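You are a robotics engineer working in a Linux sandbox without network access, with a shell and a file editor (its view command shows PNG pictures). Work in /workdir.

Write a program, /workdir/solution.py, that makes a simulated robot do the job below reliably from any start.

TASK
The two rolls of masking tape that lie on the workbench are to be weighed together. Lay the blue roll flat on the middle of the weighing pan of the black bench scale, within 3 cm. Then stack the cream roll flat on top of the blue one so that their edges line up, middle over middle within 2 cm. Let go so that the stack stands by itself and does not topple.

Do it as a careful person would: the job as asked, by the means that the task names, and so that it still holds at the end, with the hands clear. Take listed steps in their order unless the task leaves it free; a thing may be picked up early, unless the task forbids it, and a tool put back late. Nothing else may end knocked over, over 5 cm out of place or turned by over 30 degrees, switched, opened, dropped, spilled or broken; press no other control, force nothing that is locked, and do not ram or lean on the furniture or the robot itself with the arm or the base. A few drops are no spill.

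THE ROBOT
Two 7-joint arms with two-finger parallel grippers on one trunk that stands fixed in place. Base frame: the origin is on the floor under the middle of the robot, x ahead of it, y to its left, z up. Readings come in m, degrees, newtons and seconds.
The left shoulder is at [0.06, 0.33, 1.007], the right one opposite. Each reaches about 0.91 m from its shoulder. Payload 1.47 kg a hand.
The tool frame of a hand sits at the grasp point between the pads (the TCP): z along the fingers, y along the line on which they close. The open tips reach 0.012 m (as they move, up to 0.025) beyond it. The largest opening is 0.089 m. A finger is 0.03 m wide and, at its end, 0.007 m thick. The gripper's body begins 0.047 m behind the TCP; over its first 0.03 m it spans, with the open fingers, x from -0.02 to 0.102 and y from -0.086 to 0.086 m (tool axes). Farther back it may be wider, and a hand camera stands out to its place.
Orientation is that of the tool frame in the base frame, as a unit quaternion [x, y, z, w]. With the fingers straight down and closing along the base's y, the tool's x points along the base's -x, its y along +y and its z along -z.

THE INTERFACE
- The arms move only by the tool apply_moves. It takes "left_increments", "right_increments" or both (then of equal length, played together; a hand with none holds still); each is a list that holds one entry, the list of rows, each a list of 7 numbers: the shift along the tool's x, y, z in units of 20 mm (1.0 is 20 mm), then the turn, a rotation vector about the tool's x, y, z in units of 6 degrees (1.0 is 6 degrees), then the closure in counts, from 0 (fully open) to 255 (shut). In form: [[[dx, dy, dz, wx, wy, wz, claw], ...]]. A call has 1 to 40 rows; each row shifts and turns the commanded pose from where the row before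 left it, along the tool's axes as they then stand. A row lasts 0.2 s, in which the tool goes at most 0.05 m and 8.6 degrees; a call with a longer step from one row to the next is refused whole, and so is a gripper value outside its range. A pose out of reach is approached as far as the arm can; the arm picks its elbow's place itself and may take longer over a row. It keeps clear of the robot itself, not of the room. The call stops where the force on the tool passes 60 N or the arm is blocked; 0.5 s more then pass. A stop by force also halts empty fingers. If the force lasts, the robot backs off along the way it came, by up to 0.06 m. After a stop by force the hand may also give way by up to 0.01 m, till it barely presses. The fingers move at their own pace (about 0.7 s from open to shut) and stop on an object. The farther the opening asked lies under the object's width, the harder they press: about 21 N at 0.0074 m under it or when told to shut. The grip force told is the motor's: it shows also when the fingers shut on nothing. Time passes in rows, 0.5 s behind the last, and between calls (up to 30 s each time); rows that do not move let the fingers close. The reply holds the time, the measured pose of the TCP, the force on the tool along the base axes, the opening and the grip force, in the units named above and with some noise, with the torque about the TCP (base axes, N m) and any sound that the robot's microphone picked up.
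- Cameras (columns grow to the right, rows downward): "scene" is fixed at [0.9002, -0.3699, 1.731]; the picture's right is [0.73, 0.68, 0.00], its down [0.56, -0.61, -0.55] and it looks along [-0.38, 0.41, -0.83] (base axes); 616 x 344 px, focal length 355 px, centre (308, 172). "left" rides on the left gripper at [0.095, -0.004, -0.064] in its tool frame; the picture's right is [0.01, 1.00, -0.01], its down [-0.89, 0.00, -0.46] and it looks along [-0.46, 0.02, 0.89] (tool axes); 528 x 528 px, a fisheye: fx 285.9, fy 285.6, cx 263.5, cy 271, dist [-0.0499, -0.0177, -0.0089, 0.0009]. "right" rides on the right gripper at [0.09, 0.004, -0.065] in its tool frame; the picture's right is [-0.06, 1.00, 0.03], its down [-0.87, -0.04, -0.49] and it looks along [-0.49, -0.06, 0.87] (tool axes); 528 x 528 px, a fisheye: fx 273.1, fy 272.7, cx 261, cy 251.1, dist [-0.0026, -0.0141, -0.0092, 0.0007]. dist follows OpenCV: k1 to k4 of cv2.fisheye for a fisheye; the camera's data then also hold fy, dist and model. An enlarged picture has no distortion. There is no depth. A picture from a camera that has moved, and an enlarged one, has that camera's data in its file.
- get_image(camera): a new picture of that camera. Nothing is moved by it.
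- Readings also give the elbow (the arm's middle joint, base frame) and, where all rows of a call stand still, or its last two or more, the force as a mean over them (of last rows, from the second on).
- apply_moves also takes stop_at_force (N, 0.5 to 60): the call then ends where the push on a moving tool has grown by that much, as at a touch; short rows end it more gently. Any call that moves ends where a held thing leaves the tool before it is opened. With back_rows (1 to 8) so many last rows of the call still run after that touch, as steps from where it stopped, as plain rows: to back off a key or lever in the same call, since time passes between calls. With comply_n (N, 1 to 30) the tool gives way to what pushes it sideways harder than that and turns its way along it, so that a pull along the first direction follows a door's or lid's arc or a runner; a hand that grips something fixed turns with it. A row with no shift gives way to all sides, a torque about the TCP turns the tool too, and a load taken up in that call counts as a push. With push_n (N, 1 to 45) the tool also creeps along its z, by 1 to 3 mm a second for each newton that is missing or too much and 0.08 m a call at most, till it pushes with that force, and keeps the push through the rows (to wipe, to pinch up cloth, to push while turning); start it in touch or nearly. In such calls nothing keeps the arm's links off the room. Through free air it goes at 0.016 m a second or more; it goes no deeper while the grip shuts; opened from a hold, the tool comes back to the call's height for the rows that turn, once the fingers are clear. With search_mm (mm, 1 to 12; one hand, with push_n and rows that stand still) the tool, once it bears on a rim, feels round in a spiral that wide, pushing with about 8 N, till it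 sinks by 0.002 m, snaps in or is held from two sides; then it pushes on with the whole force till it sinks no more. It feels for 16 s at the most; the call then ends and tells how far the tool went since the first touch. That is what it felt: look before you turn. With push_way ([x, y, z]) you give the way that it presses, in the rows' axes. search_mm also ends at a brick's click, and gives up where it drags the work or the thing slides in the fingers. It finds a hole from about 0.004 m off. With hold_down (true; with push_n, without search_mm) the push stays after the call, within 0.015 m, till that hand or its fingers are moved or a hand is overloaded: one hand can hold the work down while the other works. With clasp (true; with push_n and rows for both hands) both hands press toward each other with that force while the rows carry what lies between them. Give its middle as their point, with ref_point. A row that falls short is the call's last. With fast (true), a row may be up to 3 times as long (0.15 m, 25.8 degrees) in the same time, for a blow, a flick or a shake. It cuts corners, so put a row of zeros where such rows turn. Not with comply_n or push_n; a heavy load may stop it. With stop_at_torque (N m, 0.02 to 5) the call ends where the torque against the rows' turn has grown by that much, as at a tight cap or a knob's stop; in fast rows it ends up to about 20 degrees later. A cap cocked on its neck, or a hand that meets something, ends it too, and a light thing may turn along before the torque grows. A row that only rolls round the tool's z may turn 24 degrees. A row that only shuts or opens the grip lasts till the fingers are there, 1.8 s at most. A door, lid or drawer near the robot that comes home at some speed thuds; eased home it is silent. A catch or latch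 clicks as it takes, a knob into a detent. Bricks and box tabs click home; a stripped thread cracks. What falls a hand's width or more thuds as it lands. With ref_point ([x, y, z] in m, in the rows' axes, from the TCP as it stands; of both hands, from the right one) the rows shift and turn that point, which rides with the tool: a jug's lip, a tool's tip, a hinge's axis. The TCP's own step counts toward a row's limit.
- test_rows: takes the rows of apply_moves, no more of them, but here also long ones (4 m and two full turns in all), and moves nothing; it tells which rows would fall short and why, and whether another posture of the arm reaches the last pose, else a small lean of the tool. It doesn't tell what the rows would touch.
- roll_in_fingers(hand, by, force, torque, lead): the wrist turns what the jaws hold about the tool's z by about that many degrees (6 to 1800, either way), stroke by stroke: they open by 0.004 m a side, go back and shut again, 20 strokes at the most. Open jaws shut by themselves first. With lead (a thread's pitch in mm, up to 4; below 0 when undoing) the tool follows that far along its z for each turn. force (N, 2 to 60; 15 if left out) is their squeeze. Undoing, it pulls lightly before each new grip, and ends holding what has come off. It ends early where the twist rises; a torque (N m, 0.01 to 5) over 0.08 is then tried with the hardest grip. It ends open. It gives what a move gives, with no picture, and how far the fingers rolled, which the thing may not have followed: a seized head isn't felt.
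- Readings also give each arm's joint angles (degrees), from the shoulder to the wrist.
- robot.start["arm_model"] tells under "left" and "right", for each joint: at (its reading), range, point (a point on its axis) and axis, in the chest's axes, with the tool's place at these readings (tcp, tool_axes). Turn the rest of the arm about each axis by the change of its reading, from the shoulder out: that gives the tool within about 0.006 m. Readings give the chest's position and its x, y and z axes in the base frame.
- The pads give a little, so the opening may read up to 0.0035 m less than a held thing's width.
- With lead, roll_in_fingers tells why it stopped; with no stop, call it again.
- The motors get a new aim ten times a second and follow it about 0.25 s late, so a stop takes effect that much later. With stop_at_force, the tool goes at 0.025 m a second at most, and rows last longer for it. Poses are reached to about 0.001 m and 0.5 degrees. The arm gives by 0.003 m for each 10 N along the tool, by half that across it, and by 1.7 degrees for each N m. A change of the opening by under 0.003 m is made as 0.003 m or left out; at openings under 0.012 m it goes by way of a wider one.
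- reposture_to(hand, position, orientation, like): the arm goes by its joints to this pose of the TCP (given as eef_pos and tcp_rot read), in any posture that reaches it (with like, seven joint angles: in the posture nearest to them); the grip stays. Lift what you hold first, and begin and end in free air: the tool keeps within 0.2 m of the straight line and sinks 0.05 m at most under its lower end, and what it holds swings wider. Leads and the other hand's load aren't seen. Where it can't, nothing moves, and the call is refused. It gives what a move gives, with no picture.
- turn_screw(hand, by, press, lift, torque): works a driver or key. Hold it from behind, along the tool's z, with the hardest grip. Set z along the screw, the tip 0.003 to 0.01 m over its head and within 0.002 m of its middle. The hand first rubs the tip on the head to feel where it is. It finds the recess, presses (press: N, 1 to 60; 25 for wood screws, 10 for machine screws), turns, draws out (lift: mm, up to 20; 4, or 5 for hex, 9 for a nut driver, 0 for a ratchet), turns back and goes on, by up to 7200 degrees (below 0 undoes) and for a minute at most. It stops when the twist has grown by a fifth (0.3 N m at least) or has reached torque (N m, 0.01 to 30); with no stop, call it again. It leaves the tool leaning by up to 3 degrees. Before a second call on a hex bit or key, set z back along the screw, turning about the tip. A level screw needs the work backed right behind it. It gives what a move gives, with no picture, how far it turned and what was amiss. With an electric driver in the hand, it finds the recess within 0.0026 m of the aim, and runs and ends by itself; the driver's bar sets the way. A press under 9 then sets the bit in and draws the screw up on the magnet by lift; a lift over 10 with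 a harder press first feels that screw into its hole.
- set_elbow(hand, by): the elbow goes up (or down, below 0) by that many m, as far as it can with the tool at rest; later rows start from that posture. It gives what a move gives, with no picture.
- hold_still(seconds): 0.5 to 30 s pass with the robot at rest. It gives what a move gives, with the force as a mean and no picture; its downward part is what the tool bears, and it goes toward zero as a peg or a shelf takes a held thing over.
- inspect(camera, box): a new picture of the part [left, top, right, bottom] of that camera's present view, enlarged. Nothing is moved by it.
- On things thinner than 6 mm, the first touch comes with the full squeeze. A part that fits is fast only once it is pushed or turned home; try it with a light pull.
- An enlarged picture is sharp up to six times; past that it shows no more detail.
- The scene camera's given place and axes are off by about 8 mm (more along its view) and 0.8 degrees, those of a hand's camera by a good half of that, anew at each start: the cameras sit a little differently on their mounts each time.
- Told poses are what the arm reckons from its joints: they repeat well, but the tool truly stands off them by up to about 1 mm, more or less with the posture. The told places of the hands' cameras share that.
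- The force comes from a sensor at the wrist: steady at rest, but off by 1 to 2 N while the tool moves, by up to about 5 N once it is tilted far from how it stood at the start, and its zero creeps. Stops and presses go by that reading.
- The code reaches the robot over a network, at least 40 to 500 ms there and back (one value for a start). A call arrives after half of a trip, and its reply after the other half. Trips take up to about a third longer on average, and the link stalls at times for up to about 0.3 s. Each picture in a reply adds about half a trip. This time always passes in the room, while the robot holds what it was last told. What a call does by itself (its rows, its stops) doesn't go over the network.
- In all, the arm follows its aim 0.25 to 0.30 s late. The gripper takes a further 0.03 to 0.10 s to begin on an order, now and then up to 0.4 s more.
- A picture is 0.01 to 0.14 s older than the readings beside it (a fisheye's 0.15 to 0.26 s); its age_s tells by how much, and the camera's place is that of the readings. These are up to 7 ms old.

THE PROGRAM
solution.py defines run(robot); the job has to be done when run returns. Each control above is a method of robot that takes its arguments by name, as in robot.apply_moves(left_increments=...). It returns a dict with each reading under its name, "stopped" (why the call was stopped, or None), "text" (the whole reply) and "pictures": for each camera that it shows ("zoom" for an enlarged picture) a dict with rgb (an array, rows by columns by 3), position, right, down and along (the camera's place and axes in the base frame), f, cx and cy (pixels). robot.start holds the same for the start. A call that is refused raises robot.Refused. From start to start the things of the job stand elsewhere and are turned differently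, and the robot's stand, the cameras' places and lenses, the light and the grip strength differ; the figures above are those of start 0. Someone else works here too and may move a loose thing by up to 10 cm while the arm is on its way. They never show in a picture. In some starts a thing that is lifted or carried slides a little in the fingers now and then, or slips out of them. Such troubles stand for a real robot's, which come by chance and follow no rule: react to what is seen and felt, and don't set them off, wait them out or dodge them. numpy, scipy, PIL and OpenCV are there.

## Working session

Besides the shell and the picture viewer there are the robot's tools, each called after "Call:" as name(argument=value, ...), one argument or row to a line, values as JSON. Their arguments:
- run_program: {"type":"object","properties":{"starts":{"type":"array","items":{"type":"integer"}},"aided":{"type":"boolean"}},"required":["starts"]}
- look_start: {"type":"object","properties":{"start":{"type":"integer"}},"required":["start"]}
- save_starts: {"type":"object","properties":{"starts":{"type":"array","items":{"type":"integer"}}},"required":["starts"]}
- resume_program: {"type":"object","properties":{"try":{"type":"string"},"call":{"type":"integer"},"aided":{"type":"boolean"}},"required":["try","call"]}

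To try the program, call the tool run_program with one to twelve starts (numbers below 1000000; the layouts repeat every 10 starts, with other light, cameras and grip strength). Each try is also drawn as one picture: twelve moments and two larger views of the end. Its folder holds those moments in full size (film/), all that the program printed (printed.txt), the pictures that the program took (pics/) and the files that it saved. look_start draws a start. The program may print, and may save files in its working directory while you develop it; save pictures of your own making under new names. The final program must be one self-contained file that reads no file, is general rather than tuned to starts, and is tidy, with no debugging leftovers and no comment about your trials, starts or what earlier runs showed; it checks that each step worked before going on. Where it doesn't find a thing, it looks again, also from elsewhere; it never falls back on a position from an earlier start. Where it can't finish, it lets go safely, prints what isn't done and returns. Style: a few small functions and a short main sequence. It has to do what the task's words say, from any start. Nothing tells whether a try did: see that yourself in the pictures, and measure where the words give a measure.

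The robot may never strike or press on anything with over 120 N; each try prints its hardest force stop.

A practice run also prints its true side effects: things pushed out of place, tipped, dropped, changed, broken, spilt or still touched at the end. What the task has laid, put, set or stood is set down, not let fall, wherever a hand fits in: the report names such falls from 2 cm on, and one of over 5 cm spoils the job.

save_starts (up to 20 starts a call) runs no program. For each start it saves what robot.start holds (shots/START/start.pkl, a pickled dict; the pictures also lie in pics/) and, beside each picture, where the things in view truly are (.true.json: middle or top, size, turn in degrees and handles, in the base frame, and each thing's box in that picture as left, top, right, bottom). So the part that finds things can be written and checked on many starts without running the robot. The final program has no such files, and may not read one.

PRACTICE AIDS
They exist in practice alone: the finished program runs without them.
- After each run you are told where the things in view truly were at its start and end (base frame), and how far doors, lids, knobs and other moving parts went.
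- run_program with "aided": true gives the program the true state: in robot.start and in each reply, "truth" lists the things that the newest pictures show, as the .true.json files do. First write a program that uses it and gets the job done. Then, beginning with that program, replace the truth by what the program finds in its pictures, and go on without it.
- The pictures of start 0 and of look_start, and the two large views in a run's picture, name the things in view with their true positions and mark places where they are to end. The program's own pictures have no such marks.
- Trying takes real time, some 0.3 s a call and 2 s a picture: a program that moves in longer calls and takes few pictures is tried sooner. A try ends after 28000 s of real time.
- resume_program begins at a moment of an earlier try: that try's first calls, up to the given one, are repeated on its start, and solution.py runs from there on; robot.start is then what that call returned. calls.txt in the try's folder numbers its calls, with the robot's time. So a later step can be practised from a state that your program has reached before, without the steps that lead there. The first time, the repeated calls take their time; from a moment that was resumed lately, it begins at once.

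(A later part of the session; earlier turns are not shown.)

Call:
run_program(
  starts=[0,1,2,3,4,5,6,7,8,9],
  aided=true,
)

```text
start 0: the program ran to its end; ended at 132 s after 94 calls; force stops 0; side effects: none; picture: runs/003_start0/film.png
truly, at the start (base frame, m): masking tape middle [0.605, 0.072, 0.941], turned 4.0 degrees; bench scale pan top [0.663, 0.248, 0.947], turned -89.0 degrees; masking tape middle [0.687, -0.177, 0.941], turned -134.0 degrees; bench scale tare button middle [0.554, 0.188, 0.948], slid to -0.0 (shut 0.0, open 0.002); bench scale middle [0.644, 0.248, 0.938], turned -89.0 degrees; lid middle [0.628, 0.491, 1.185], turned -62.0 degrees; deionised water bottle middle [0.628, 0.491, 1.06], turned -62.0 degrees
truly, at the end (base frame, m): masking tape middle [0.663, 0.247, 0.96], turned 21.0 degrees; bench scale pan top [0.663, 0.248, 0.947], turned -89.0 degrees; masking tape middle [0.662, 0.246, 0.987], turned -102.0 degrees; lid middle [0.628, 0.491, 1.185], turned -62.0 degrees; bench scale tare button middle [0.554, 0.188, 0.948], slid to -0.0 (shut 0.0, open 0.002); bench scale middle [0.644, 0.248, 0.938], turned -89.0 degrees; deionised water bottle middle [0.628, 0.491, 1.06], turned -62.0 degrees
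truly, parts that move: bench scale tare button slides from 0 (shut) to 2 (open) mm: -0 at the start, -0 to -0 on the way, -0 at the end
.5, 16.7, 76.5, -155.0] 111.3 []
  shot held [([0.662, 0.247, 0.96], 0, 21.0), ([0.622, 0.101, 0.983], 0, -101.0)] [0.663 0.248 0.947]
left go [0.609 0.148 1.022] -> [0.6091 0.1481 1.0216] None [-0.4, -0.2, -0.6] 0.0216 20.9 [49.1, 24.9, -40.6, 81.2, 16.3, 79.7, -154.5] 112.6 []
left go [0.648 0.294 1.022] -> [0.6474 0.2938 1.022 ] None [0.1, -0.1, -1.0] 0.0216 21.0 [34.5, 27.8, -42.5, 78.0, 18.4, 80.9, -170.3] 115.0 []
  shot held [([0.662, 0.247, 0.96], 0, 21.0), ([0.661, 0.246, 1.004], 1, -102.0)] [0.663 0.248 0.947]
left go [0.648 0.294 0.992] -> [0.648  0.2936 1.0044] stopped in row 9 (left hand): the force on the tool changed by as much as was asked; the commanded pose now lies on the row's line, as far along as the tool got [-0.5, 0.0, 0.1] 0.0216 21.1 [34.1, 28.0, -41.6, 80.4, 19.0, 78.5, -170.8] 117.7 []
left go [0.648 0.294 1.004] -> [0.648  0.2937 1.0044] None [0.2, -0.1, -0.1] 0.0541 0.0 [34.1, 28.0, -41.6, 80.4, 18.9, 78.5, -170.8] 119.0 []
left go [0.648 0.294 1.054] -> [0.6482 0.2939 1.0543] None [0.1, -0.1, -0.2] 0.0541 0.0 [31.4, 28.4, -40.7, 70.9, 18.0, 87.0, -169.6] 120.4 []
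left go [0.599 0.301 1.134] -> [0.598 0.301 1.134] None [0.0, -0.1, 0.4] 0.0541 0.0 [33.8, 18.8, -41.1, 69.7, 12.3, 95.8, -167.4] 121.9 []
  shot placed [([0.663, 0.247, 0.96], 0, 21.0), ([0.662, 0.246, 0.987], 0, -102.0)] [0.663 0.248 0.947]
left both [0.3  0.48 1.28] [0.2995 0.4798 1.2799] None [32.4, -31.3, -32.6, 83.0, -19.2, 122.4, -136.8] [-0.0209, 0.4148, 1.28]
  shot end [([0.663, 0.247, 0.96], 0, 21.0), ([0.662, 0.246, 0.987], 0, -102.0)] [0.663 0.248 0.947]
left both [0.4  0.13 1.28] [0.4002 0.1297 1.2786] None [48.6, -0.3, -17.9, 63.1, -0.1, 117.6, -149.5] [0.1037, 0.3041, 1.3001]
right both [ 0.4  -0.13  1.28] [ 0.3994 -0.1295  1.281 ] None [27.3, -0.5, 3.3, 63.0, 0.0, 117.4, -149.5] [0.103, -0.305, 1.3001]
  shot end [([0.663, 0.247, 0.96], 0, 21.0), ([0.662, 0.246, 0.987], 0, -102.0)] [0.663 0.248 0.947]
  shot end [([0.663, 0.247, 0.96], 0, 21.0), ([0.662, 0.246, 0.987], 0, -102.0)] [0.663 0.248 0.947]
left both [0.47 0.22 1.28] [0.4695 0.2203 1.28  ] None [36.4, 7.4, -26.1, 54.0, 4.0, 119.2, -167.6] [0.1419, 0.2989, 1.2918]
right both [ 0.47 -0.22  1.28] [ 0.4703 -0.2208  1.2795] None [18.2, 7.4, -4.0, 53.1, 0.6, 119.8, -165.5] [0.1458, -0.3049, 1.291]
  shot end [([0.663, 0.247, 0.96], 0, 21.0), ([0.662, 0.246, 0.987], 0, -102.0)] [0.663 0.248 0.947]
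  shot end [([0.663, 0.247, 0.96], 0, 21.0), ([0.662, 0.246, 0.987], 0, -102.0)] [0.663 0.248 0.947]

start 1: the program ran to its end; ended at 133 s after 99 calls; force stops 0; side effects: none; picture: runs/003_start1/film.png
truly, at the start (base frame, m): masking tape middle [0.733, -0.145, 0.942], turned 9.0 degrees; bench scale pan top [0.678, 0.137, 0.948], turned -90.0 degrees; masking tape middle [0.588, -0.24, 0.942], turned 154.0 degrees; bench scale tare button middle [0.567, 0.079, 0.949], slid to -0.0 (shut 0.0, open 0.002); lid middle [0.612, 0.362, 1.164], turned -94.0 degrees; motor oil bottle middle [0.612, 0.362, 1.05], turned -94.0 degrees; bench scale middle [0.659, 0.137, 0.939], turned -90.0 degrees
truly, at the end (base frame, m): masking tape middle [0.679, 0.137, 0.961], turned 95.0 degrees; masking tape middle [0.678, 0.137, 0.988], turned -169.0 degrees; lid middle [0.612, 0.362, 1.164], turned -94.0 degrees; motor oil bottle middle [0.612, 0.362, 1.05], turned -94.0 degrees; bench scale tare button middle [0.567, 0.079, 0.949], slid to -0.0 (shut 0.0, open 0.002); bench scale middle [0.659, 0.137, 0.939], turned -90.0 degrees
truly, parts that move: bench scale tare button slides from 0 (shut) to 2 (open) mm: -0 at the start, -0 to -0 on the way, -0 at the end
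4.5, 9.8, 79.1, -3.9, 76.8, -84.0] 114.0 []
  shot held [([0.679, 0.137, 0.961], 0, 95.0), ([0.614, 0.002, 0.987], 0, -169.0)] [0.678 0.137 0.948]
left go [0.571 0.025 1.023] -> [0.5699 0.0242 1.0231] None [-0.3, -0.4, -0.9] 0.0209 27.8 [23.4, 24.5, 10.0, 75.7, -3.9, 80.2, -84.1] 115.2 []
left go [0.636 0.159 1.023] -> [0.6365 0.1595 1.0233] None [0.2, -0.4, -0.9] 0.0209 28.1 [11.8, 25.8, 6.5, 73.6, -3.0, 80.7, -99.1] 117.5 []
  shot held [([0.679, 0.137, 0.961], 0, 95.0), ([0.679, 0.137, 1.008], 0, -169.0)] [0.678 0.137 0.948]
left go [0.636 0.159 0.993] -> [0.6354 0.1601 1.0034] stopped in row 10 (left hand): the force on the tool changed by as much as was asked; the commanded pose now lies on the row's line, as far along as the tool got [-0.2, -0.2, 0.3] 0.0209 28.2 [11.6, 25.4, 6.6, 77.4, -3.0, 77.3, -99.0] 120.2 []
left go [0.635 0.16  1.003] -> [0.6354 0.1601 1.0034] None [-0.1, -0.2, 0.2] 0.054 0.1 [11.6, 25.4, 6.6, 77.4, -3.0, 77.3, -99.0] 121.6 []
left go [0.635 0.16  1.053] -> [0.6353 0.16   1.0532] None [0.2, -0.4, 0.4] 0.054 0.0 [11.8, 26.4, 6.9, 67.8, -3.1, 85.9, -99.1] 122.8 []
left go [0.588 0.175 1.133] -> [0.5876 0.1752 1.1334] None [-0.1, -0.2, 0.6] 0.054 0.0 [11.0, 18.0, 7.3, 66.5, -2.3, 95.5, -99.5] 124.2 []
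  shot placed [([0.679, 0.137, 0.961], 0, 95.0), ([0.678, 0.137, 0.988], 0, -169.0)] [0.678 0.137 0.948]
left both [0.3  0.48 1.28] [0.3007 0.4809 1.2801] None [-3.0, -23.4, -17.1, 83.8, -7.5, 118.3, -152.3] [-0.0111, 0.3419, 1.2959]
  shot end [([0.679, 0.137, 0.961], 0, 95.0), ([0.678, 0.137, 0.988], 0, -169.0)] [0.678 0.137 0.948]
left both [0.4  0.13 1.28] [0.3994 0.1292 1.2798] None [19.5, -0.3, 11.0, 62.9, 0.1, 117.7, -149.4] [0.1039, 0.3038, 1.2999]
right both [ 0.4  -0.13  1.28] [ 0.4    -0.1293  1.2797] None [22.3, -0.5, 8.2, 63.2, 0.0, 117.3, -149.4] [0.1028, -0.3039, 1.3001]
  shot end [([0.679, 0.137, 0.961], 0, 95.0), ([0.678, 0.137, 0.988], 0, -169.0)] [0.678 0.137 0.948]
  shot end [([0.679, 0.137, 0.961], 0, 95.0), ([0.678, 0.137, 0.988], 0, -169.0)] [0.678 0.137 0.948]
left both [0.47 0.22 1.28] [0.4697 0.2206 1.2805] None [11.3, 6.5, 4.2, 54.4, -0.3, 118.8, -164.8] [0.1429, 0.31, 1.292]
right both [ 0.47 -0.22  1.28] [ 0.4699 -0.2198  1.2791] None [14.0, 7.0, 1.2, 53.9, 0.0, 119.3, -165.1] [0.145, -0.3082, 1.2912]
  shot end [([0.679, 0.137, 0.961], 0, 95.0), ([0.678, 0.137, 0.988], 0, -169.0)] [0.678 0.137 0.948]
  shot end [([0.679, 0.137, 0.961], 0, 95.0), ([0.678, 0.137, 0.988], 0, -169.0)] [0.678 0.137 0.948]

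start 2: the program ran to its end; ended at 81 s after 59 calls; force stops 0; side effects: none; picture: runs/003_start2/film.png
truly, at the start (base frame, m): masking tape middle [0.391, 0.107, 0.843], turned 98.0 degrees; bench scale pan top [0.346, 0.28, 0.849], turned -90.0 degrees; masking tape middle [0.296, -0.005, 0.843], turned -52.0 degrees; lid middle [0.478, 0.495, 0.968], turned 168.0 degrees; bench scale middle [0.329, 0.28, 0.84], turned -90.0 degrees; bench scale tare button middle [0.248, 0.228, 0.85], slid to -0.0 (shut 0.0, open 0.002); jointing paste tube middle [0.628, -0.004, 0.844], turned -104.0 degrees; measuring beaker middle [0.483, -0.219, 0.855], turned -45.0 degrees; penetrating oil can middle [0.478, 0.495, 0.903], turned 168.0 degrees; yellow spout middle [0.626, 0.101, 0.837], turned -121.0 degrees; red screwdriver middle [0.677, 0.019, 0.838], turned 98.0 degrees; yellow oil can middle [0.693, 0.092, 0.86], turned 24.0 degrees; oily rag middle [0.698, 0.017, 0.834], its own corners [[0.563, 0.128, 0.832], [0.569, -0.156, 0.832], [0.887, -0.02, 0.832], [0.757, 0.209, 0.833]], 100% lying open; oil can trigger middle [0.747, 0.063, 0.88], turned to -0.0 degrees (shut 0.0, open 12.0); black pump head middle [0.718, 0.077, 0.856], turned 24.0 degrees; crumpled tissue middle [0.723, -0.128, 0.839], its own corners [[0.695, -0.103, 0.833], [0.702, -0.138, 0.834], [0.747, -0.168, 0.833], [0.729, -0.099, 0.834]], 91% lying open
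truly, at the end (base frame, m): masking tape middle [0.348, 0.281, 0.86], turned 122.0 degrees; bench scale pan top [0.346, 0.28, 0.849], turned -90.0 degrees; masking tape middle [0.347, 0.281, 0.884], turned -7.0 degrees; lid middle [0.478, 0.495, 0.968], turned 168.0 degrees; measuring beaker middle [0.483, -0.219, 0.855], turned -45.0 degrees
truly, parts that move: bench scale tare button slides from 0 (shut) to 2 (open) mm: -0 at the start, -0 to -0 on the way, -0 at the end; oil can trigger turns from 0 (shut) to 12 (open) degrees: -0 at the start, -0 to -0 on the way, -0 at the end; bud box lid turns from 0 (shut) to 115 (open) degrees: -0 at the start, -0 to -0 on the way, -0 at the end
, -6.3, 54.2, -128.8] 60.3 []
  shot held [([0.347, 0.281, 0.86], 0, 122.0), ([0.337, 0.131, 0.889], 0, -7.0)] [0.346 0.28  0.849]
left go [0.326 0.172 0.919] -> [0.3271 0.1727 0.9191] None [-0.3, 0.3, -1.4] 0.0192 28.1 [41.6, -29.1, -10.5, 151.8, -6.3, 57.2, -128.9] 61.7 []
left go [0.336 0.323 0.919] -> [0.3351 0.3215 0.9183] None [0.3, -0.3, -1.6] 0.0192 27.6 [28.5, -40.8, -25.1, 157.1, -18.4, 62.3, -147.1] 64.0 []
  shot held [([0.347, 0.281, 0.86], 0, 122.0), ([0.346, 0.281, 0.903], 0, -7.0)] [0.346 0.28  0.849]
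left go [0.336 0.323 0.889] -> [0.3365 0.3223 0.8992] stopped in row 9 (left hand): the force on the tool changed by as much as was asked; the commanded pose now lies on the row's line, as far along as the tool got [0.0, 0.4, -0.3] 0.0192 27.4 [28.3, -38.9, -26.6, 159.2, -19.2, 57.9, -147.4] 66.8 []
left go [0.336 0.322 0.899] -> [0.3365 0.3223 0.8992] None [-0.1, 0.1, -0.3] 0.0543 0.0 [28.3, -38.9, -26.6, 159.2, -19.2, 57.9, -147.4] 68.3 []
left go [0.336 0.322 0.949] -> [0.3356 0.3226 0.9494] None [-0.1, 0.1, -0.6] 0.0543 0.1 [28.8, -43.1, -23.9, 153.2, -17.1, 68.0, -147.5] 69.6 []
left go [0.286 0.331 1.029] -> [0.2871 0.3304 1.0293] None [-0.1, -0.3, -0.6] 0.0543 0.0 [27.5, -55.3, -17.7, 146.5, -14.3, 87.3, -147.0] 71.2 []
  shot placed [([0.348, 0.281, 0.86], 0, 122.0), ([0.347, 0.281, 0.884], 0, -7.0)] [0.346 0.28  0.849]
left both [0.3  0.48 1.28] [0.2998 0.4803 1.2796] None [20.2, -27.6, -28.3, 83.4, -14.8, 120.5, -142.8] [-0.0202, 0.386, 1.2881]
  shot end [([0.348, 0.281, 0.86], 0, 122.0), ([0.347, 0.281, 0.884], 0, -7.0)] [0.346 0.28  0.849]
left both [0.4  0.13 1.28] [0.4009 0.1296 1.2801] None [38.1, -0.1, -7.7, 62.6, 0.0, 117.7, -149.3] [0.1049, 0.304, 1.3]
right both [ 0.4  -0.13  1.28] [ 0.4005 -0.129   1.2798] None [19.8, -0.1, 10.8, 62.6, -0.1, 117.6, -149.1] [0.1049, -0.3029, 1.2999]
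  shot end [([0.348, 0.281, 0.86], 0, 122.0), ([0.347, 0.281, 0.884], 0, -7.0)] [0.346 0.28  0.849]
  shot end [([0.348, 0.281, 0.86], 0, 122.0), ([0.347, 0.281, 0.884], 0, -7.0)] [0.346 0.28  0.849]
left both [0.47 0.22 1.28] [0.4708 0.2209 1.2796] None [27.4, 7.0, -15.5, 54.0, 2.7, 119.1, -166.8] [0.1429, 0.303, 1.292]
right both [ 0.47 -0.22  1.28] [ 0.4705 -0.2208  1.2792] None [11.5, 6.4, 3.9, 54.7, -0.3, 118.6, -165.1] [0.1419, -0.31, 1.2921]
  shot end [([0.348, 0.281, 0.86], 0, 122.0), ([0.347, 0.281, 0.884], 0, -7.0)] [0.346 0.28  0.849]
  shot end [([0.348, 0.281, 0.86], 0, 122.0), ([0.347, 0.281, 0.884], 0, -7.0)] [0.346 0.28  0.849]

start 3: the program ran to its end; ended at 86 s after 76 calls; force stops 0; side effects: none; picture: runs/003_start3/film.png
truly, at the start (base frame, m): masking tape middle [0.446, -0.12, 0.932], turned 81.0 degrees; bench scale pan top [0.396, 0.258, 0.938], turned -89.0 degrees; masking tape middle [0.297, -0.066, 0.932], turned -63.0 degrees; bench scale tare button middle [0.289, 0.198, 0.939], slid to -0.0 (shut 0.0, open 0.002); bench scale middle [0.377, 0.258, 0.929], turned -89.0 degrees; measuring beaker middle [0.595, -0.329, 0.945], turned -142.0 degrees; lid middle [0.643, 0.278, 1.085], turned 160.0 degrees; penetrating oil can middle [0.643, 0.278, 1.007], turned 160.0 degrees; cross-head screwdriver middle [0.752, -0.29, 0.931], turned 38.0 degrees; steel flat bar middle [0.582, -0.592, 0.925], turned -122.0 degrees; green bottle cap middle [0.811, -0.502, 1.088], turned -157.0 degrees; yellow spout middle [0.7, 0.105, 0.925], turned -123.0 degrees; jointing paste tube middle [0.698, -0.012, 0.933], turned -106.0 degrees; machine oil bottle middle [0.811, -0.502, 1.007], turned -157.0 degrees
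truly, at the end (base frame, m): masking tape middle [0.398, 0.258, 0.951], turned 113.0 degrees; bench scale pan top [0.396, 0.258, 0.938], turned -89.0 degrees; masking tape middle [0.397, 0.259, 0.977], turned 0.0 degrees; lid middle [0.643, 0.278, 1.085], turned 160.0 degrees; penetrating oil can middle [0.643, 0.278, 1.007], turned 160.0 degrees; bench scale middle [0.377, 0.258, 0.929], turned -89.0 degrees; measuring beaker middle [0.595, -0.329, 0.945], turned -142.0 degrees; bench scale tare button middle [0.289, 0.198, 0.939], slid to -0.0 (shut 0.0, open 0.002); cross-head screwdriver middle [0.752, -0.29, 0.931], turned 38.0 degrees; yellow spout middle [0.7, 0.105, 0.925], turned -123.0 degrees; metal bottle cap middle [0.742, 0.199, 0.928], turned -88.0 degrees
truly, parts that move: bench scale tare button slides from 0 (shut) to 2 (open) mm: -0 at the start, -0 to -0 on the way, -0 at the end; oil can trigger turns from 0 (shut) to 12 (open) degrees: -0 at the start, -0 to -0 on the way, -0 at the end
135.5, -2.5, 68.0, -135.6] 69.5 []
  shot held [([0.397, 0.259, 0.951], 0, 113.0), ([0.38, 0.11, 0.977], 0, 0.0)] [0.396 0.258 0.938]
left go [0.369 0.157 1.012] -> [0.3691 0.1566 1.0124] None [-0.1, 0.0, -1.0] 0.0196 20.8 [35.9, -24.0, -5.6, 132.7, -2.5, 71.3, -135.6] 70.6 []
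left go [0.386 0.306 1.012] -> [0.3859 0.3058 1.0123] None [0.0, -0.1, -0.9] 0.0196 20.6 [27.8, -31.6, -19.1, 136.8, -10.4, 73.7, -152.4] 72.8 []
  shot held [([0.397, 0.259, 0.951], 0, 113.0), ([0.397, 0.26, 0.997], 0, 0.0)] [0.396 0.258 0.938]
left go [0.386 0.306 0.982] -> [0.3862 0.3052 0.9924] stopped in row 9 (left hand): the force on the tool changed by as much as was asked; the commanded pose now lies on the row's line, as far along as the tool got [-0.3, -0.1, 0.1] 0.0196 21.6 [27.8, -31.1, -19.7, 139.6, -10.7, 70.2, -152.4] 75.2 []
left go [0.386 0.305 0.992] -> [0.3862 0.3052 0.9924] None [0.0, -0.1, 0.1] 0.0539 0.1 [27.8, -31.1, -19.7, 139.7, -10.7, 70.2, -152.3] 76.6 []
left go [0.386 0.305 1.042] -> [0.3859 0.3058 1.0427] None [-0.1, 0.1, 0.1] 0.0539 0.1 [28.2, -31.9, -18.5, 132.0, -9.9, 78.6, -152.5] 77.8 []
left go [0.337 0.316 1.123] -> [0.3364 0.3159 1.1227] None [-0.2, 0.0, -0.1] 0.0539 0.1 [27.6, -39.5, -15.1, 123.8, -9.6, 94.7, -151.6] 79.1 []
  shot placed [([0.398, 0.258, 0.951], 0, 113.0), ([0.397, 0.259, 0.977], 0, 0.0)] [0.396 0.258 0.938]
left both [0.3  0.48 1.28] [0.2998 0.4806 1.2797] None [16.6, -26.9, -26.7, 83.6, -13.7, 119.9, -144.7] [-0.02, 0.379, 1.2889]
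  shot end [([0.398, 0.258, 0.951], 0, 113.0), ([0.397, 0.259, 0.977], 0, 0.0)] [0.396 0.258 0.938]
left both [0.4  0.13 1.28] [0.4004 0.129  1.2817] None [35.0, -0.1, -4.7, 62.3, 0.4, 117.7, -149.8] [0.1049, 0.3042, 1.2999]
right both [ 0.4  -0.13  1.28] [ 0.3993 -0.1294  1.2797] None [80.7, -0.8, -49.0, 63.2, -1.0, 117.4, -148.8] [0.1041, -0.306, 1.3]
  shot end [([0.398, 0.258, 0.951], 0, 113.0), ([0.397, 0.259, 0.977], 0, 0.0)] [0.396 0.258 0.938]
  shot end [([0.398, 0.258, 0.951], 0, 113.0), ([0.397, 0.259, 0.977], 0, 0.0)] [0.396 0.258 0.938]
left both [0.47 0.22 1.28] [0.4697 0.2207 1.28  ] None [25.3, 6.9, -12.2, 54.1, 1.4, 119.1, -165.9] [0.143, 0.3031, 1.2919]
right both [ 0.47 -0.22  1.28] [ 0.4708 -0.2203  1.2798] None [59.2, 11.5, -58.2, 53.2, 11.7, 120.3, -172.6] [0.1421, -0.279, 1.289]
  shot end [([0.398, 0.258, 0.951], 0, 113.0), ([0.397, 0.259, 0.977], 0, 0.0)] [0.396 0.258 0.938]
  shot end [([0.398, 0.258, 0.951], 0, 113.0), ([0.397, 0.259, 0.977], 0, 0.0)] [0.396 0.258 0.938]

start 4: the program ran to its end; ended at 136 s after 79 calls; force stops 0; side effects: none; picture: runs/003_start4/film.png
truly, at the start (base frame, m): masking tape middle [0.733, -0.192, 0.944], turned -43.0 degrees; bench scale pan top [0.687, 0.249, 0.949], turned -87.0 degrees; masking tape middle [0.564, 0.05, 0.944], turned 76.0 degrees; bench scale tare button middle [0.581, 0.186, 0.95], slid to -0.0 (shut 0.0, open 0.002); lid middle [0.629, 0.46, 1.185], turned -31.0 degrees; bench scale middle [0.668, 0.248, 0.94], turned -87.0 degrees; deionised water bottle middle [0.629, 0.46, 1.062], turned -31.0 degrees
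truly, at the end (base frame, m): masking tape middle [0.686, 0.247, 0.962], turned 55.0 degrees; bench scale pan top [0.687, 0.249, 0.949], turned -87.0 degrees; masking tape middle [0.686, 0.246, 0.989], turned 152.0 degrees; lid middle [0.629, 0.46, 1.185], turned -31.0 degrees; lid middle [0.656, -0.471, 1.14], turned 140.0 degrees; bench scale tare button middle [0.581, 0.186, 0.95], slid to -0.0 (shut 0.0, open 0.002); deionised water bottle middle [0.629, 0.46, 1.062], turned -31.0 degrees; bench scale middle [0.668, 0.248, 0.94], turned -87.0 degrees; motor oil bottle middle [0.656, -0.471, 1.039], turned 140.0 degrees
truly, parts that move: bench scale tare button slides from 0 (shut) to 2 (open) mm: -0 at the start, -0 to -0 on the way, -0 at the end; vice screw bar turns from 0 (shut) to 200 (open) degrees: -0 at the start, -0 to -0 on the way, -0 at the end
[36.4, 16.6, -17.6, 90.9, 5.7, 73.3, -89.9] 110.4 []
  shot held [([0.686, 0.247, 0.962], 0, 55.0), ([0.623, 0.109, 0.988], 1, 152.0)] [0.687 0.249 0.949]
left go [0.578 0.125 1.023] -> [0.5792 0.1249 1.0246] None [0.1, -0.1, -0.7] 0.02 28.0 [36.0, 16.5, -17.4, 87.4, 5.6, 76.8, -89.8] 112.4 []
left go [0.64  0.261 1.025] -> [0.6394 0.2616 1.0246] None [0.2, 0.1, -0.8] 0.02 27.8 [25.3, 22.8, -24.0, 79.7, 8.8, 79.1, -105.9] 114.7 []
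  shot held [([0.686, 0.247, 0.962], 0, 55.0), ([0.685, 0.247, 1.011], 1, 152.0)] [0.687 0.249 0.949]
left go [0.64  0.261 0.993] -> [0.6403 0.2611 1.0032] stopped in row 10 (left hand): the force on the tool changed by as much as was asked; the commanded pose now lies on the row's line, as far along as the tool got [0.0, -0.1, 0.7] 0.02 28.2 [25.0, 23.2, -23.4, 82.5, 9.3, 76.2, -106.2] 118.3 []
left go [0.64  0.261 1.003] -> [0.6402 0.2611 1.0032] None [0.2, 0.0, 0.3] 0.0544 0.1 [25.0, 23.2, -23.4, 82.5, 9.3, 76.2, -106.2] 120.1 []
left go [0.64  0.261 1.053] -> [0.6405 0.2613 1.0526] None [0.2, 0.1, 0.2] 0.0544 0.1 [23.6, 23.6, -23.0, 73.7, 9.1, 84.4, -105.8] 121.6 []
left go [0.591 0.268 1.133] -> [0.5902 0.2688 1.1338] None [0.3, 0.1, 0.4] 0.0544 0.1 [24.6, 14.8, -22.7, 72.0, 5.7, 94.2, -104.3] 123.4 []
  shot placed [([0.686, 0.247, 0.962], 0, 55.0), ([0.686, 0.246, 0.989], 0, 152.0)] [0.687 0.249 0.949]
left both [0.3  0.48 1.28] [0.3024 0.482  1.2805] None [23.0, -27.4, -30.1, 82.4, -15.5, 121.0, -142.5] [-0.0169, 0.391, 1.288]
  shot end [([0.686, 0.247, 0.962], 0, 55.0), ([0.686, 0.246, 0.989], 0, 152.0)] [0.687 0.249 0.949]
left both [0.4  0.13 1.28] [0.399  0.1285 1.2796] None [40.5, -0.4, -9.6, 63.0, -0.2, 117.6, -149.3] [0.1041, 0.304, 1.2999]
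right both [ 0.4  -0.13  1.28] [ 0.4    -0.1298  1.2793] None [27.7, -0.7, 2.7, 63.4, 0.0, 117.2, -149.6] [0.102, -0.3049, 1.301]
  shot end [([0.686, 0.247, 0.962], 0, 55.0), ([0.686, 0.246, 0.989], 0, 152.0)] [0.687 0.249 0.949]
  shot end [([0.686, 0.247, 0.962], 0, 55.0), ([0.686, 0.246, 0.989], 0, 152.0)] [0.687 0.249 0.949]
left both [0.47 0.22 1.28] [0.4699 0.2202 1.28  ] None [29.4, 7.3, -17.8, 53.6, 3.1, 119.5, -166.9] [0.1438, 0.3011, 1.2909]
right both [ 0.47 -0.22  1.28] [ 0.4697 -0.2205  1.2803] None [18.7, 7.0, -4.5, 53.6, 0.7, 119.4, -165.5] [0.144, -0.306, 1.291]
  shot end [([0.686, 0.247, 0.962], 0, 55.0), ([0.686, 0.246, 0.989], 0, 152.0)] [0.687 0.249 0.949]
  shot end [([0.686, 0.247, 0.962], 0, 55.0), ([0.686, 0.246, 0.989], 0, 152.0)] [0.687 0.249 0.949]

start 5: the program ran to its end; ended at 106 s after 59 calls; force stops 0; side effects: none; picture: runs/003_start5/film.png
truly, at the start (base frame, m): masking tape middle [0.48, -0.155, 0.937], turned 179.0 degrees; bench scale pan top [0.406, 0.124, 0.943], turned -92.0 degrees; masking tape middle [0.251, -0.264, 0.937], turned -63.0 degrees; bench scale tare button middle [0.296, 0.069, 0.944], slid to -0.0 (shut 0.0, open 0.002); lid middle [0.306, -0.535, 1.165], turned -125.0 degrees; bench scale middle [0.387, 0.124, 0.933], turned -92.0 degrees; motor oil bottle middle [0.306, -0.535, 1.048], turned -125.0 degrees; measuring beaker middle [0.461, -0.5, 0.95], turned -95.0 degrees; lid middle [0.638, 0.223, 1.162], turned 132.0 degrees; deionised water bottle middle [0.638, 0.223, 1.047], turned 132.0 degrees; cross-head screwdriver middle [0.679, -0.355, 0.936], turned 8.0 degrees; jointing paste tube middle [0.705, -0.098, 0.938], turned -114.0 degrees; yellow spout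 middle [0.723, 0.017, 0.93], turned -131.0 degrees; steel flat bar middle [0.439, -0.69, 0.93], turned -127.0 degrees; yellow oil can middle [0.795, -0.006, 0.955], turned 12.0 degrees; metal bottle cap middle [0.777, 0.105, 0.932], turned -96.0 degrees
truly, at the end (base frame, m): masking tape middle [0.407, 0.125, 0.956], turned -151.0 degrees; bench scale pan top [0.406, 0.124, 0.943], turned -92.0 degrees; masking tape middle [0.408, 0.125, 0.982], turned -77.0 degrees; lid middle [0.638, 0.223, 1.162], turned 132.0 degrees; deionised water bottle middle [0.638, 0.223, 1.047], turned 132.0 degrees; bench scale middle [0.387, 0.124, 0.933], turned -92.0 degrees; lid middle [0.306, -0.535, 1.165], turned -125.0 degrees; cross-head screwdriver middle [0.679, -0.355, 0.936], turned 8.0 degrees; bench scale tare button middle [0.296, 0.069, 0.944], slid to -0.0 (shut 0.0, open 0.002); motor oil bottle middle [0.306, -0.535, 1.048], turned -125.0 degrees; measuring beaker middle [0.461, -0.5, 0.95], turned -95.0 degrees; jointing paste tube middle [0.705, -0.098, 0.938], turned -114.0 degrees
truly, parts that move: bench scale tare button slides from 0 (shut) to 2 (open) mm: -0 at the start, -0 to -0 on the way, -0 at the end
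.7, 67.9, -149.5] 78.9 []
  shot held [([0.407, 0.125, 0.956], 0, -151.0), ([0.348, -0.013, 0.98], 0, -77.0)] [0.406 0.124 0.943]
left go [0.353 0.035 1.017] -> [0.3532 0.0348 1.0162] None [0.2, 0.4, -1.3] 0.0204 23.9 [0.8, -15.8, 39.8, 121.2, 10.7, 71.4, -149.7] 81.1 []
left go [0.412 0.173 1.016] -> [0.4111 0.1729 1.0164] None [0.0, -0.1, -1.1] 0.0204 24.0 [-5.4, -20.2, 25.7, 126.9, 9.1, 71.6, -169.4] 83.5 []
  shot held [([0.407, 0.125, 0.956], 0, -151.0), ([0.407, 0.125, 1.001], 0, -77.0)] [0.406 0.124 0.943]
left go [0.412 0.173 0.987] -> [0.4126 0.1726 0.9966] stopped in row 9 (left hand): the force on the tool changed by as much as was asked; the commanded pose now lies on the row's line, as far along as the tool got [-0.1, 0.4, 0.1] 0.0204 24.0 [-4.9, -19.4, 25.8, 129.6, 9.0, 68.0, -169.3] 87.1 []
left go [0.413 0.173 0.997] -> [0.4126 0.1726 0.9966] None [-0.1, 0.6, 0.0] 0.0536 0.1 [-4.9, -19.4, 25.8, 129.5, 9.0, 68.1, -169.3] 89.0 []
left go [0.413 0.173 1.047] -> [0.4121 0.1726 1.0469] None [-0.3, 0.5, -0.4] 0.0536 0.0 [-4.5, -20.4, 24.2, 122.3, 8.5, 76.4, -169.2] 90.6 []
left go [0.369 0.198 1.127] -> [0.3694 0.1981 1.1268] None [-0.1, 0.3, -0.3] 0.0536 0.1 [-5.1, -28.5, 20.0, 115.6, 9.5, 91.2, -172.7] 92.6 []
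  shot placed [([0.407, 0.125, 0.956], 0, -151.0), ([0.408, 0.125, 0.982], 0, -77.0)] [0.406 0.124 0.943]
left both [0.3  0.48 1.28] [0.3012 0.4802 1.2805] None [-25.4, -21.5, -4.1, 83.6, -1.5, 117.9, -159.7] [0.0049, 0.308, 1.2989]
  shot end [([0.407, 0.125, 0.956], 0, -151.0), ([0.408, 0.125, 0.982], 0, -77.0)] [0.406 0.124 0.943]
left both [0.4  0.13 1.28] [0.3989 0.1292 1.2786] None [-1.4, -0.5, 31.6, 63.2, 0.4, 117.6, -149.7] [0.103, 0.304, 1.3001]
right both [ 0.4  -0.13  1.28] [ 0.4001 -0.1291  1.2798] None [71.2, -0.4, -40.2, 62.9, -0.4, 117.5, -149.1] [0.1041, -0.3051, 1.3]
  shot end [([0.407, 0.125, 0.956], 0, -151.0), ([0.408, 0.125, 0.982], 0, -77.0)] [0.406 0.124 0.943]
  shot end [([0.407, 0.125, 0.956], 0, -151.0), ([0.408, 0.125, 0.982], 0, -77.0)] [0.406 0.124 0.943]
left both [0.47 0.22 1.28] [0.4698 0.2202 1.2798] None [-6.5, 7.3, 26.1, 54.1, -3.8, 119.1, -162.7] [0.1461, 0.317, 1.2921]
right both [ 0.47 -0.22  1.28] [ 0.4703 -0.2211  1.2797] None [53.9, 9.8, -49.4, 53.6, 8.5, 119.8, -170.7] [0.1409, -0.2859, 1.29]
  shot end [([0.407, 0.125, 0.956], 0, -151.0), ([0.408, 0.125, 0.982], 0, -77.0)] [0.406 0.124 0.943]
  shot end [([0.407, 0.125, 0.956], 0, -151.0), ([0.408, 0.125, 0.982], 0, -77.0)] [0.406 0.124 0.943]

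start 6: the program ran to its end; ended at 105 s after 59 calls; force stops 0; side effects: none; picture: runs/003_start6/film.png
truly, at the start (base frame, m): masking tape middle [0.477, 0.111, 0.836], turned -143.0 degrees; bench scale pan top [0.466, 0.318, 0.841], turned -105.0 degrees; masking tape middle [0.457, -0.071, 0.836], turned -145.0 degrees; bench scale tare button middle [0.358, 0.294, 0.842], slid to -0.0 (shut 0.0, open 0.002); bench scale middle [0.45, 0.323, 0.833], turned -105.0 degrees; lid middle [0.625, 0.523, 1.018], turned 95.0 degrees; motor oil bottle middle [0.625, 0.523, 0.925], turned 95.0 degrees; measuring beaker middle [0.551, -0.26, 0.848], turned -155.0 degrees; jointing paste tube middle [0.691, -0.029, 0.837], turned -113.0 degrees; yellow spout middle [0.706, 0.075, 0.829], turned -130.0 degrees; red screwdriver middle [0.743, -0.015, 0.83], turned 89.0 degrees; yellow oil can middle [0.771, 0.055, 0.853], turned 16.0 degrees; small solvent dish middle [0.767, 0.426, 0.836], turned -102.0 degrees; cross-head screwdriver middle [0.716, -0.26, 0.835], turned 20.0 degrees; black can grip middle [0.777, 0.305, 0.83], turned -111.0 degrees
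truly, at the end (base frame, m): masking tape middle [0.465, 0.319, 0.853], turned -117.0 degrees; bench scale pan top [0.466, 0.318, 0.841], turned -105.0 degrees; masking tape middle [0.466, 0.32, 0.876], turned -100.0 degrees; lid middle [0.625, 0.523, 1.018], turned 95.0 degrees; measuring beaker middle [0.551, -0.26, 0.848], turned -155.0 degrees
truly, parts that move: bench scale tare button slides from 0 (shut) to 2 (open) mm: -0 at the start, -0 to -0 on the way, -0 at the end; oil can trigger turns from 0 (shut) to 12 (open) degrees: -0 at the start, -0 to -0 on the way, -0 at the end; bud box lid turns from 0 (shut) to 115 (open) degrees: -0 at the start, -0 to -0 on the way, -0 at the end
] 76.9 []
  shot held [([0.465, 0.319, 0.853], 0, -117.0), ([0.474, 0.17, 0.881], 0, -100.0)] [0.466 0.318 0.841]
left go [0.456 0.21  0.913] -> [0.4567 0.209  0.9136] None [0.4, -0.5, -1.1] 0.0195 28.7 [-89.7, -94.2, 63.9, 126.1, 77.6, 113.4, 166.0] 79.1 []
left go [0.448 0.359 0.914] -> [0.4461 0.3594 0.9134] None [-0.2, -0.1, -0.8] 0.0195 27.5 [-104.9, -90.2, 64.8, 131.6, 72.9, 108.6, 144.5] 81.8 []
  shot held [([0.465, 0.319, 0.853], 0, -117.0), ([0.465, 0.32, 0.897], 0, -100.0)] [0.466 0.318 0.841]
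left go [0.448 0.359 0.883] -> [0.4475 0.3583 0.8932] stopped in row 9 (left hand): the force on the tool changed by as much as was asked; the commanded pose now lies on the row's line, as far along as the tool got [0.0, -0.1, -0.9] 0.0195 28.5 [-103.7, -91.1, 67.7, 133.0, 75.1, 106.7, 144.5] 85.4 []
left go [0.448 0.358 0.893] -> [0.4476 0.3583 0.8933] None [0.0, 0.0, 0.1] 0.0536 0.1 [-103.7, -91.1, 67.7, 133.0, 75.1, 106.8, 144.5] 87.3 []
left go [0.448 0.358 0.943] -> [0.4471 0.3588 0.9436] None [0.6, 0.2, -0.4] 0.0536 0.0 [-106.1, -87.3, 61.4, 128.5, 69.1, 110.0, 144.2] 88.9 []
left go [0.397 0.36  1.024] -> [0.3975 0.3595 1.0235] None [0.5, 0.0, -0.1] 0.0536 0.0 [-105.0, -82.2, 49.1, 126.7, 56.4, 115.9, 140.6] 90.8 []
  shot placed [([0.465, 0.319, 0.853], 0, -117.0), ([0.466, 0.32, 0.876], 0, -100.0)] [0.466 0.318 0.841]
left both [0.3  0.48 1.28] [0.3003 0.4806 1.2799] None [-129.0, -44.3, 36.1, 80.0, 34.0, 132.8, 153.3] [0.194, 0.2139, 1.246]
  shot end [([0.465, 0.319, 0.853], 0, -117.0), ([0.466, 0.32, 0.876], 0, -100.0)] [0.466 0.318 0.841]
left both [0.4  0.13 1.28] [0.4013 0.1297 1.2804] None [-106.1, -49.4, 43.0, 55.2, 67.4, 146.0, 168.5] [0.149, 0.15, 1.227]
right both [ 0.4  -0.13  1.28] [ 0.3987 -0.129   1.28  ] None [21.6, -1.0, 8.7, 63.8, 0.3, 116.9, -149.4] [0.1009, -0.305, 1.3009]
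  shot end [([0.465, 0.319, 0.853], 0, -117.0), ([0.466, 0.32, 0.876], 0, -100.0)] [0.466 0.318 0.841]
  shot end [([0.465, 0.319, 0.853], 0, -117.0), ([0.466, 0.32, 0.876], 0, -100.0)] [0.466 0.318 0.841]
left both [0.47 0.22 1.28] [0.4701 0.2201 1.2809] None [-124.2, -43.6, 55.3, 46.6, 65.4, 141.5, 161.5] [0.197, 0.2052, 1.24]
right both [ 0.47 -0.22  1.28] [ 0.4712 -0.2204  1.2799] None [13.5, 7.4, 1.9, 53.1, -0.4, 119.6, -164.9] [0.1471, -0.307, 1.291]
  shot end [([0.465, 0.319, 0.853], 0, -117.0), ([0.466, 0.32, 0.876], 0, -100.0)] [0.466 0.318 0.841]
  shot end [([0.465, 0.319, 0.853], 0, -117.0), ([0.466, 0.32, 0.876], 0, -100.0)] [0.466 0.318 0.841]

start 7: the program ran to its end; ended at 82 s after 63 calls; force stops 0; side effects: none; picture: runs/003_start7/film.png
truly, at the start (base frame, m): masking tape middle [0.33, -0.239, 0.845], turned 102.0 degrees; bench scale pan top [0.408, 0.203, 0.85], turned -88.0 degrees; masking tape middle [0.455, -0.087, 0.845], turned -80.0 degrees; bench scale tare button middle [0.311, 0.147, 0.851], slid to -0.0 (shut 0.0, open 0.002); bench scale middle [0.391, 0.202, 0.842], turned -88.0 degrees; lid middle [0.437, -0.422, 1.033], turned 117.0 degrees; motor oil bottle middle [0.437, -0.422, 0.937], turned 117.0 degrees; yellow spout middle [0.663, 0.047, 0.839], turned -125.0 degrees; measuring beaker middle [0.54, -0.376, 0.857], turned -117.0 degrees; cross-head screwdriver middle [0.644, -0.304, 0.844], turned -6.0 degrees; jointing paste tube middle [0.656, -0.059, 0.846], turned -109.0 degrees; metal bottle cap middle [0.704, 0.13, 0.841], turned -90.0 degrees; yellow oil can middle [0.729, 0.032, 0.862], turned 21.0 degrees
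truly, at the end (base frame, m): masking tape middle [0.409, 0.203, 0.862], turned 96.0 degrees; bench scale pan top [0.408, 0.203, 0.85], turned -88.0 degrees; masking tape middle [0.41, 0.203, 0.886], turned -54.0 degrees; lid middle [0.437, -0.422, 1.033], turned 117.0 degrees; motor oil bottle middle [0.437, -0.422, 0.937], turned 117.0 degrees; bench scale middle [0.391, 0.202, 0.842], turned -88.0 degrees
truly, parts that move: bench scale tare button slides from 0 (shut) to 2 (open) mm: -0 at the start, -0 to -0 on the way, -0 at the end; oil can trigger turns from 0 (shut) to 12 (open) degrees: -0 at the start, -0 to -0 on the way, -0 at the end
5.0 [17.9, -0.8, 13.2, 128.4, 0.4, 52.5, -144.2] 63.1 []
  shot held [([0.409, 0.203, 0.862], 0, 96.0), ([0.442, 0.058, 0.89], 0, -54.0)] [0.408 0.203 0.85 ]
left go [0.438 0.101 0.922] -> [0.4378 0.1007 0.9221] None [0.0, 0.0, -0.8] 0.0196 25.1 [17.9, -2.2, 13.2, 127.1, 0.8, 55.2, -144.5] 64.4 []
left go [0.405 0.246 0.922] -> [0.4049 0.2458 0.9228] None [0.2, -0.2, -0.6] 0.0196 24.9 [11.4, -19.3, 2.4, 144.1, 0.6, 55.0, -161.9] 66.5 []
  shot held [([0.409, 0.203, 0.862], 0, 96.0), ([0.409, 0.203, 0.906], 1, -54.0)] [0.408 0.203 0.85 ]
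left go [0.405 0.246 0.892] -> [0.4058 0.2456 0.9024] stopped in row 9 (left hand): the force on the tool changed by as much as was asked; the commanded pose now lies on the row's line, as far along as the tool got [0.0, -0.1, -0.4] 0.0196 25.1 [11.5, -17.3, 2.2, 146.0, 0.6, 51.1, -161.9] 69.1 []
left go [0.406 0.246 0.902] -> [0.4058 0.2456 0.9024] None [0.1, 0.0, 0.0] 0.054 0.0 [11.5, -17.3, 2.3, 146.0, 0.7, 51.1, -161.5] 70.8 []
left go [0.406 0.246 0.952] -> [0.406  0.2456 0.9527] None [0.1, 0.0, 0.0] 0.054 0.0 [11.8, -21.3, 1.9, 140.6, 0.6, 60.4, -161.4] 72.0 []
left go [0.359 0.263 1.033] -> [0.3589 0.2638 1.0327] None [-0.2, -0.1, -0.1] 0.054 0.2 [12.1, -34.4, 0.4, 137.0, 0.1, 77.1, -162.2] 73.5 []
  shot placed [([0.409, 0.203, 0.862], 0, 96.0), ([0.41, 0.203, 0.886], 0, -54.0)] [0.408 0.203 0.85 ]
left both [0.3  0.48 1.28] [0.3015 0.4806 1.2787] None [-5.6, -22.9, -15.6, 83.9, -6.8, 118.2, -153.4] [-0.0082, 0.3369, 1.297]
  shot end [([0.409, 0.203, 0.862], 0, 96.0), ([0.41, 0.203, 0.886], 0, -54.0)] [0.408 0.203 0.85 ]
left both [0.4  0.13 1.28] [0.3992 0.1292 1.2807] None [17.4, -0.2, 13.2, 62.6, 0.2, 117.8, -149.7] [0.104, 0.3041, 1.3001]
right both [ 0.4  -0.13  1.28] [ 0.3988 -0.128   1.2795] None [53.2, -0.7, -22.2, 63.3, -0.1, 117.3, -149.2] [0.1033, -0.306, 1.3009]
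  shot end [([0.409, 0.203, 0.862], 0, 96.0), ([0.41, 0.203, 0.886], 0, -54.0)] [0.408 0.203 0.85 ]
  shot end [([0.409, 0.203, 0.862], 0, 96.0), ([0.41, 0.203, 0.886], 0, -54.0)] [0.408 0.203 0.85 ]
left both [0.47 0.22 1.28] [0.4704 0.2214 1.2801] None [9.6, 6.8, 6.4, 54.0, -1.1, 119.0, -164.4] [0.1439, 0.31, 1.2921]
right both [ 0.47 -0.22  1.28] [ 0.4701 -0.2202  1.2803] None [40.3, 8.0, -30.8, 53.5, 4.4, 119.5, -168.3] [0.142, -0.2949, 1.2909]
  shot end [([0.409, 0.203, 0.862], 0, 96.0), ([0.41, 0.203, 0.886], 0, -54.0)] [0.408 0.203 0.85 ]
  shot end [([0.409, 0.203, 0.862], 0, 96.0), ([0.41, 0.203, 0.886], 0, -54.0)] [0.408 0.203 0.85 ]

start 8: the program ran to its end; ended at 140 s after 103 calls; force stops 0; side effects: none; picture: runs/003_start8/film.png
truly, at the start (base frame, m): masking tape middle [0.729, -0.137, 0.952], turned 84.0 degrees; bench scale pan top [0.669, 0.157, 0.958], turned -87.0 degrees; masking tape middle [0.578, -0.258, 0.952], turned -72.0 degrees; bench scale tare button middle [0.561, 0.091, 0.959], slid to -0.0 (shut 0.0, open 0.002); bench scale middle [0.65, 0.156, 0.949], turned -87.0 degrees
truly, at the end (base frame, m): masking tape middle [0.668, 0.158, 0.972], turned 167.0 degrees; bench scale pan top [0.669, 0.157, 0.958], turned -87.0 degrees; masking tape middle [0.668, 0.159, 0.999], turned -32.0 degrees; bench scale tare button middle [0.561, 0.091, 0.959], slid to -0.0 (shut 0.0, open 0.002); bench scale middle [0.65, 0.156, 0.949], turned -87.0 degrees
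truly, parts that move: bench scale tare button slides from 0 (shut) to 2 (open) mm: -0 at the start, -0 to -0 on the way, -0 at the end
21.1, -3.7, 82.1, 1.5, 76.7, -87.1] 120.2 []
  shot held [([0.668, 0.158, 0.972], 0, 167.0), ([0.61, 0.02, 0.998], 0, -32.0)] [0.669 0.157 0.958]
left go [0.565 0.042 1.034] -> [0.5656 0.0414 1.0334] None [-0.2, -0.2, -0.8] 0.0216 28.3 [32.4, 21.2, -3.6, 78.4, 1.5, 80.3, -87.0] 121.4 []
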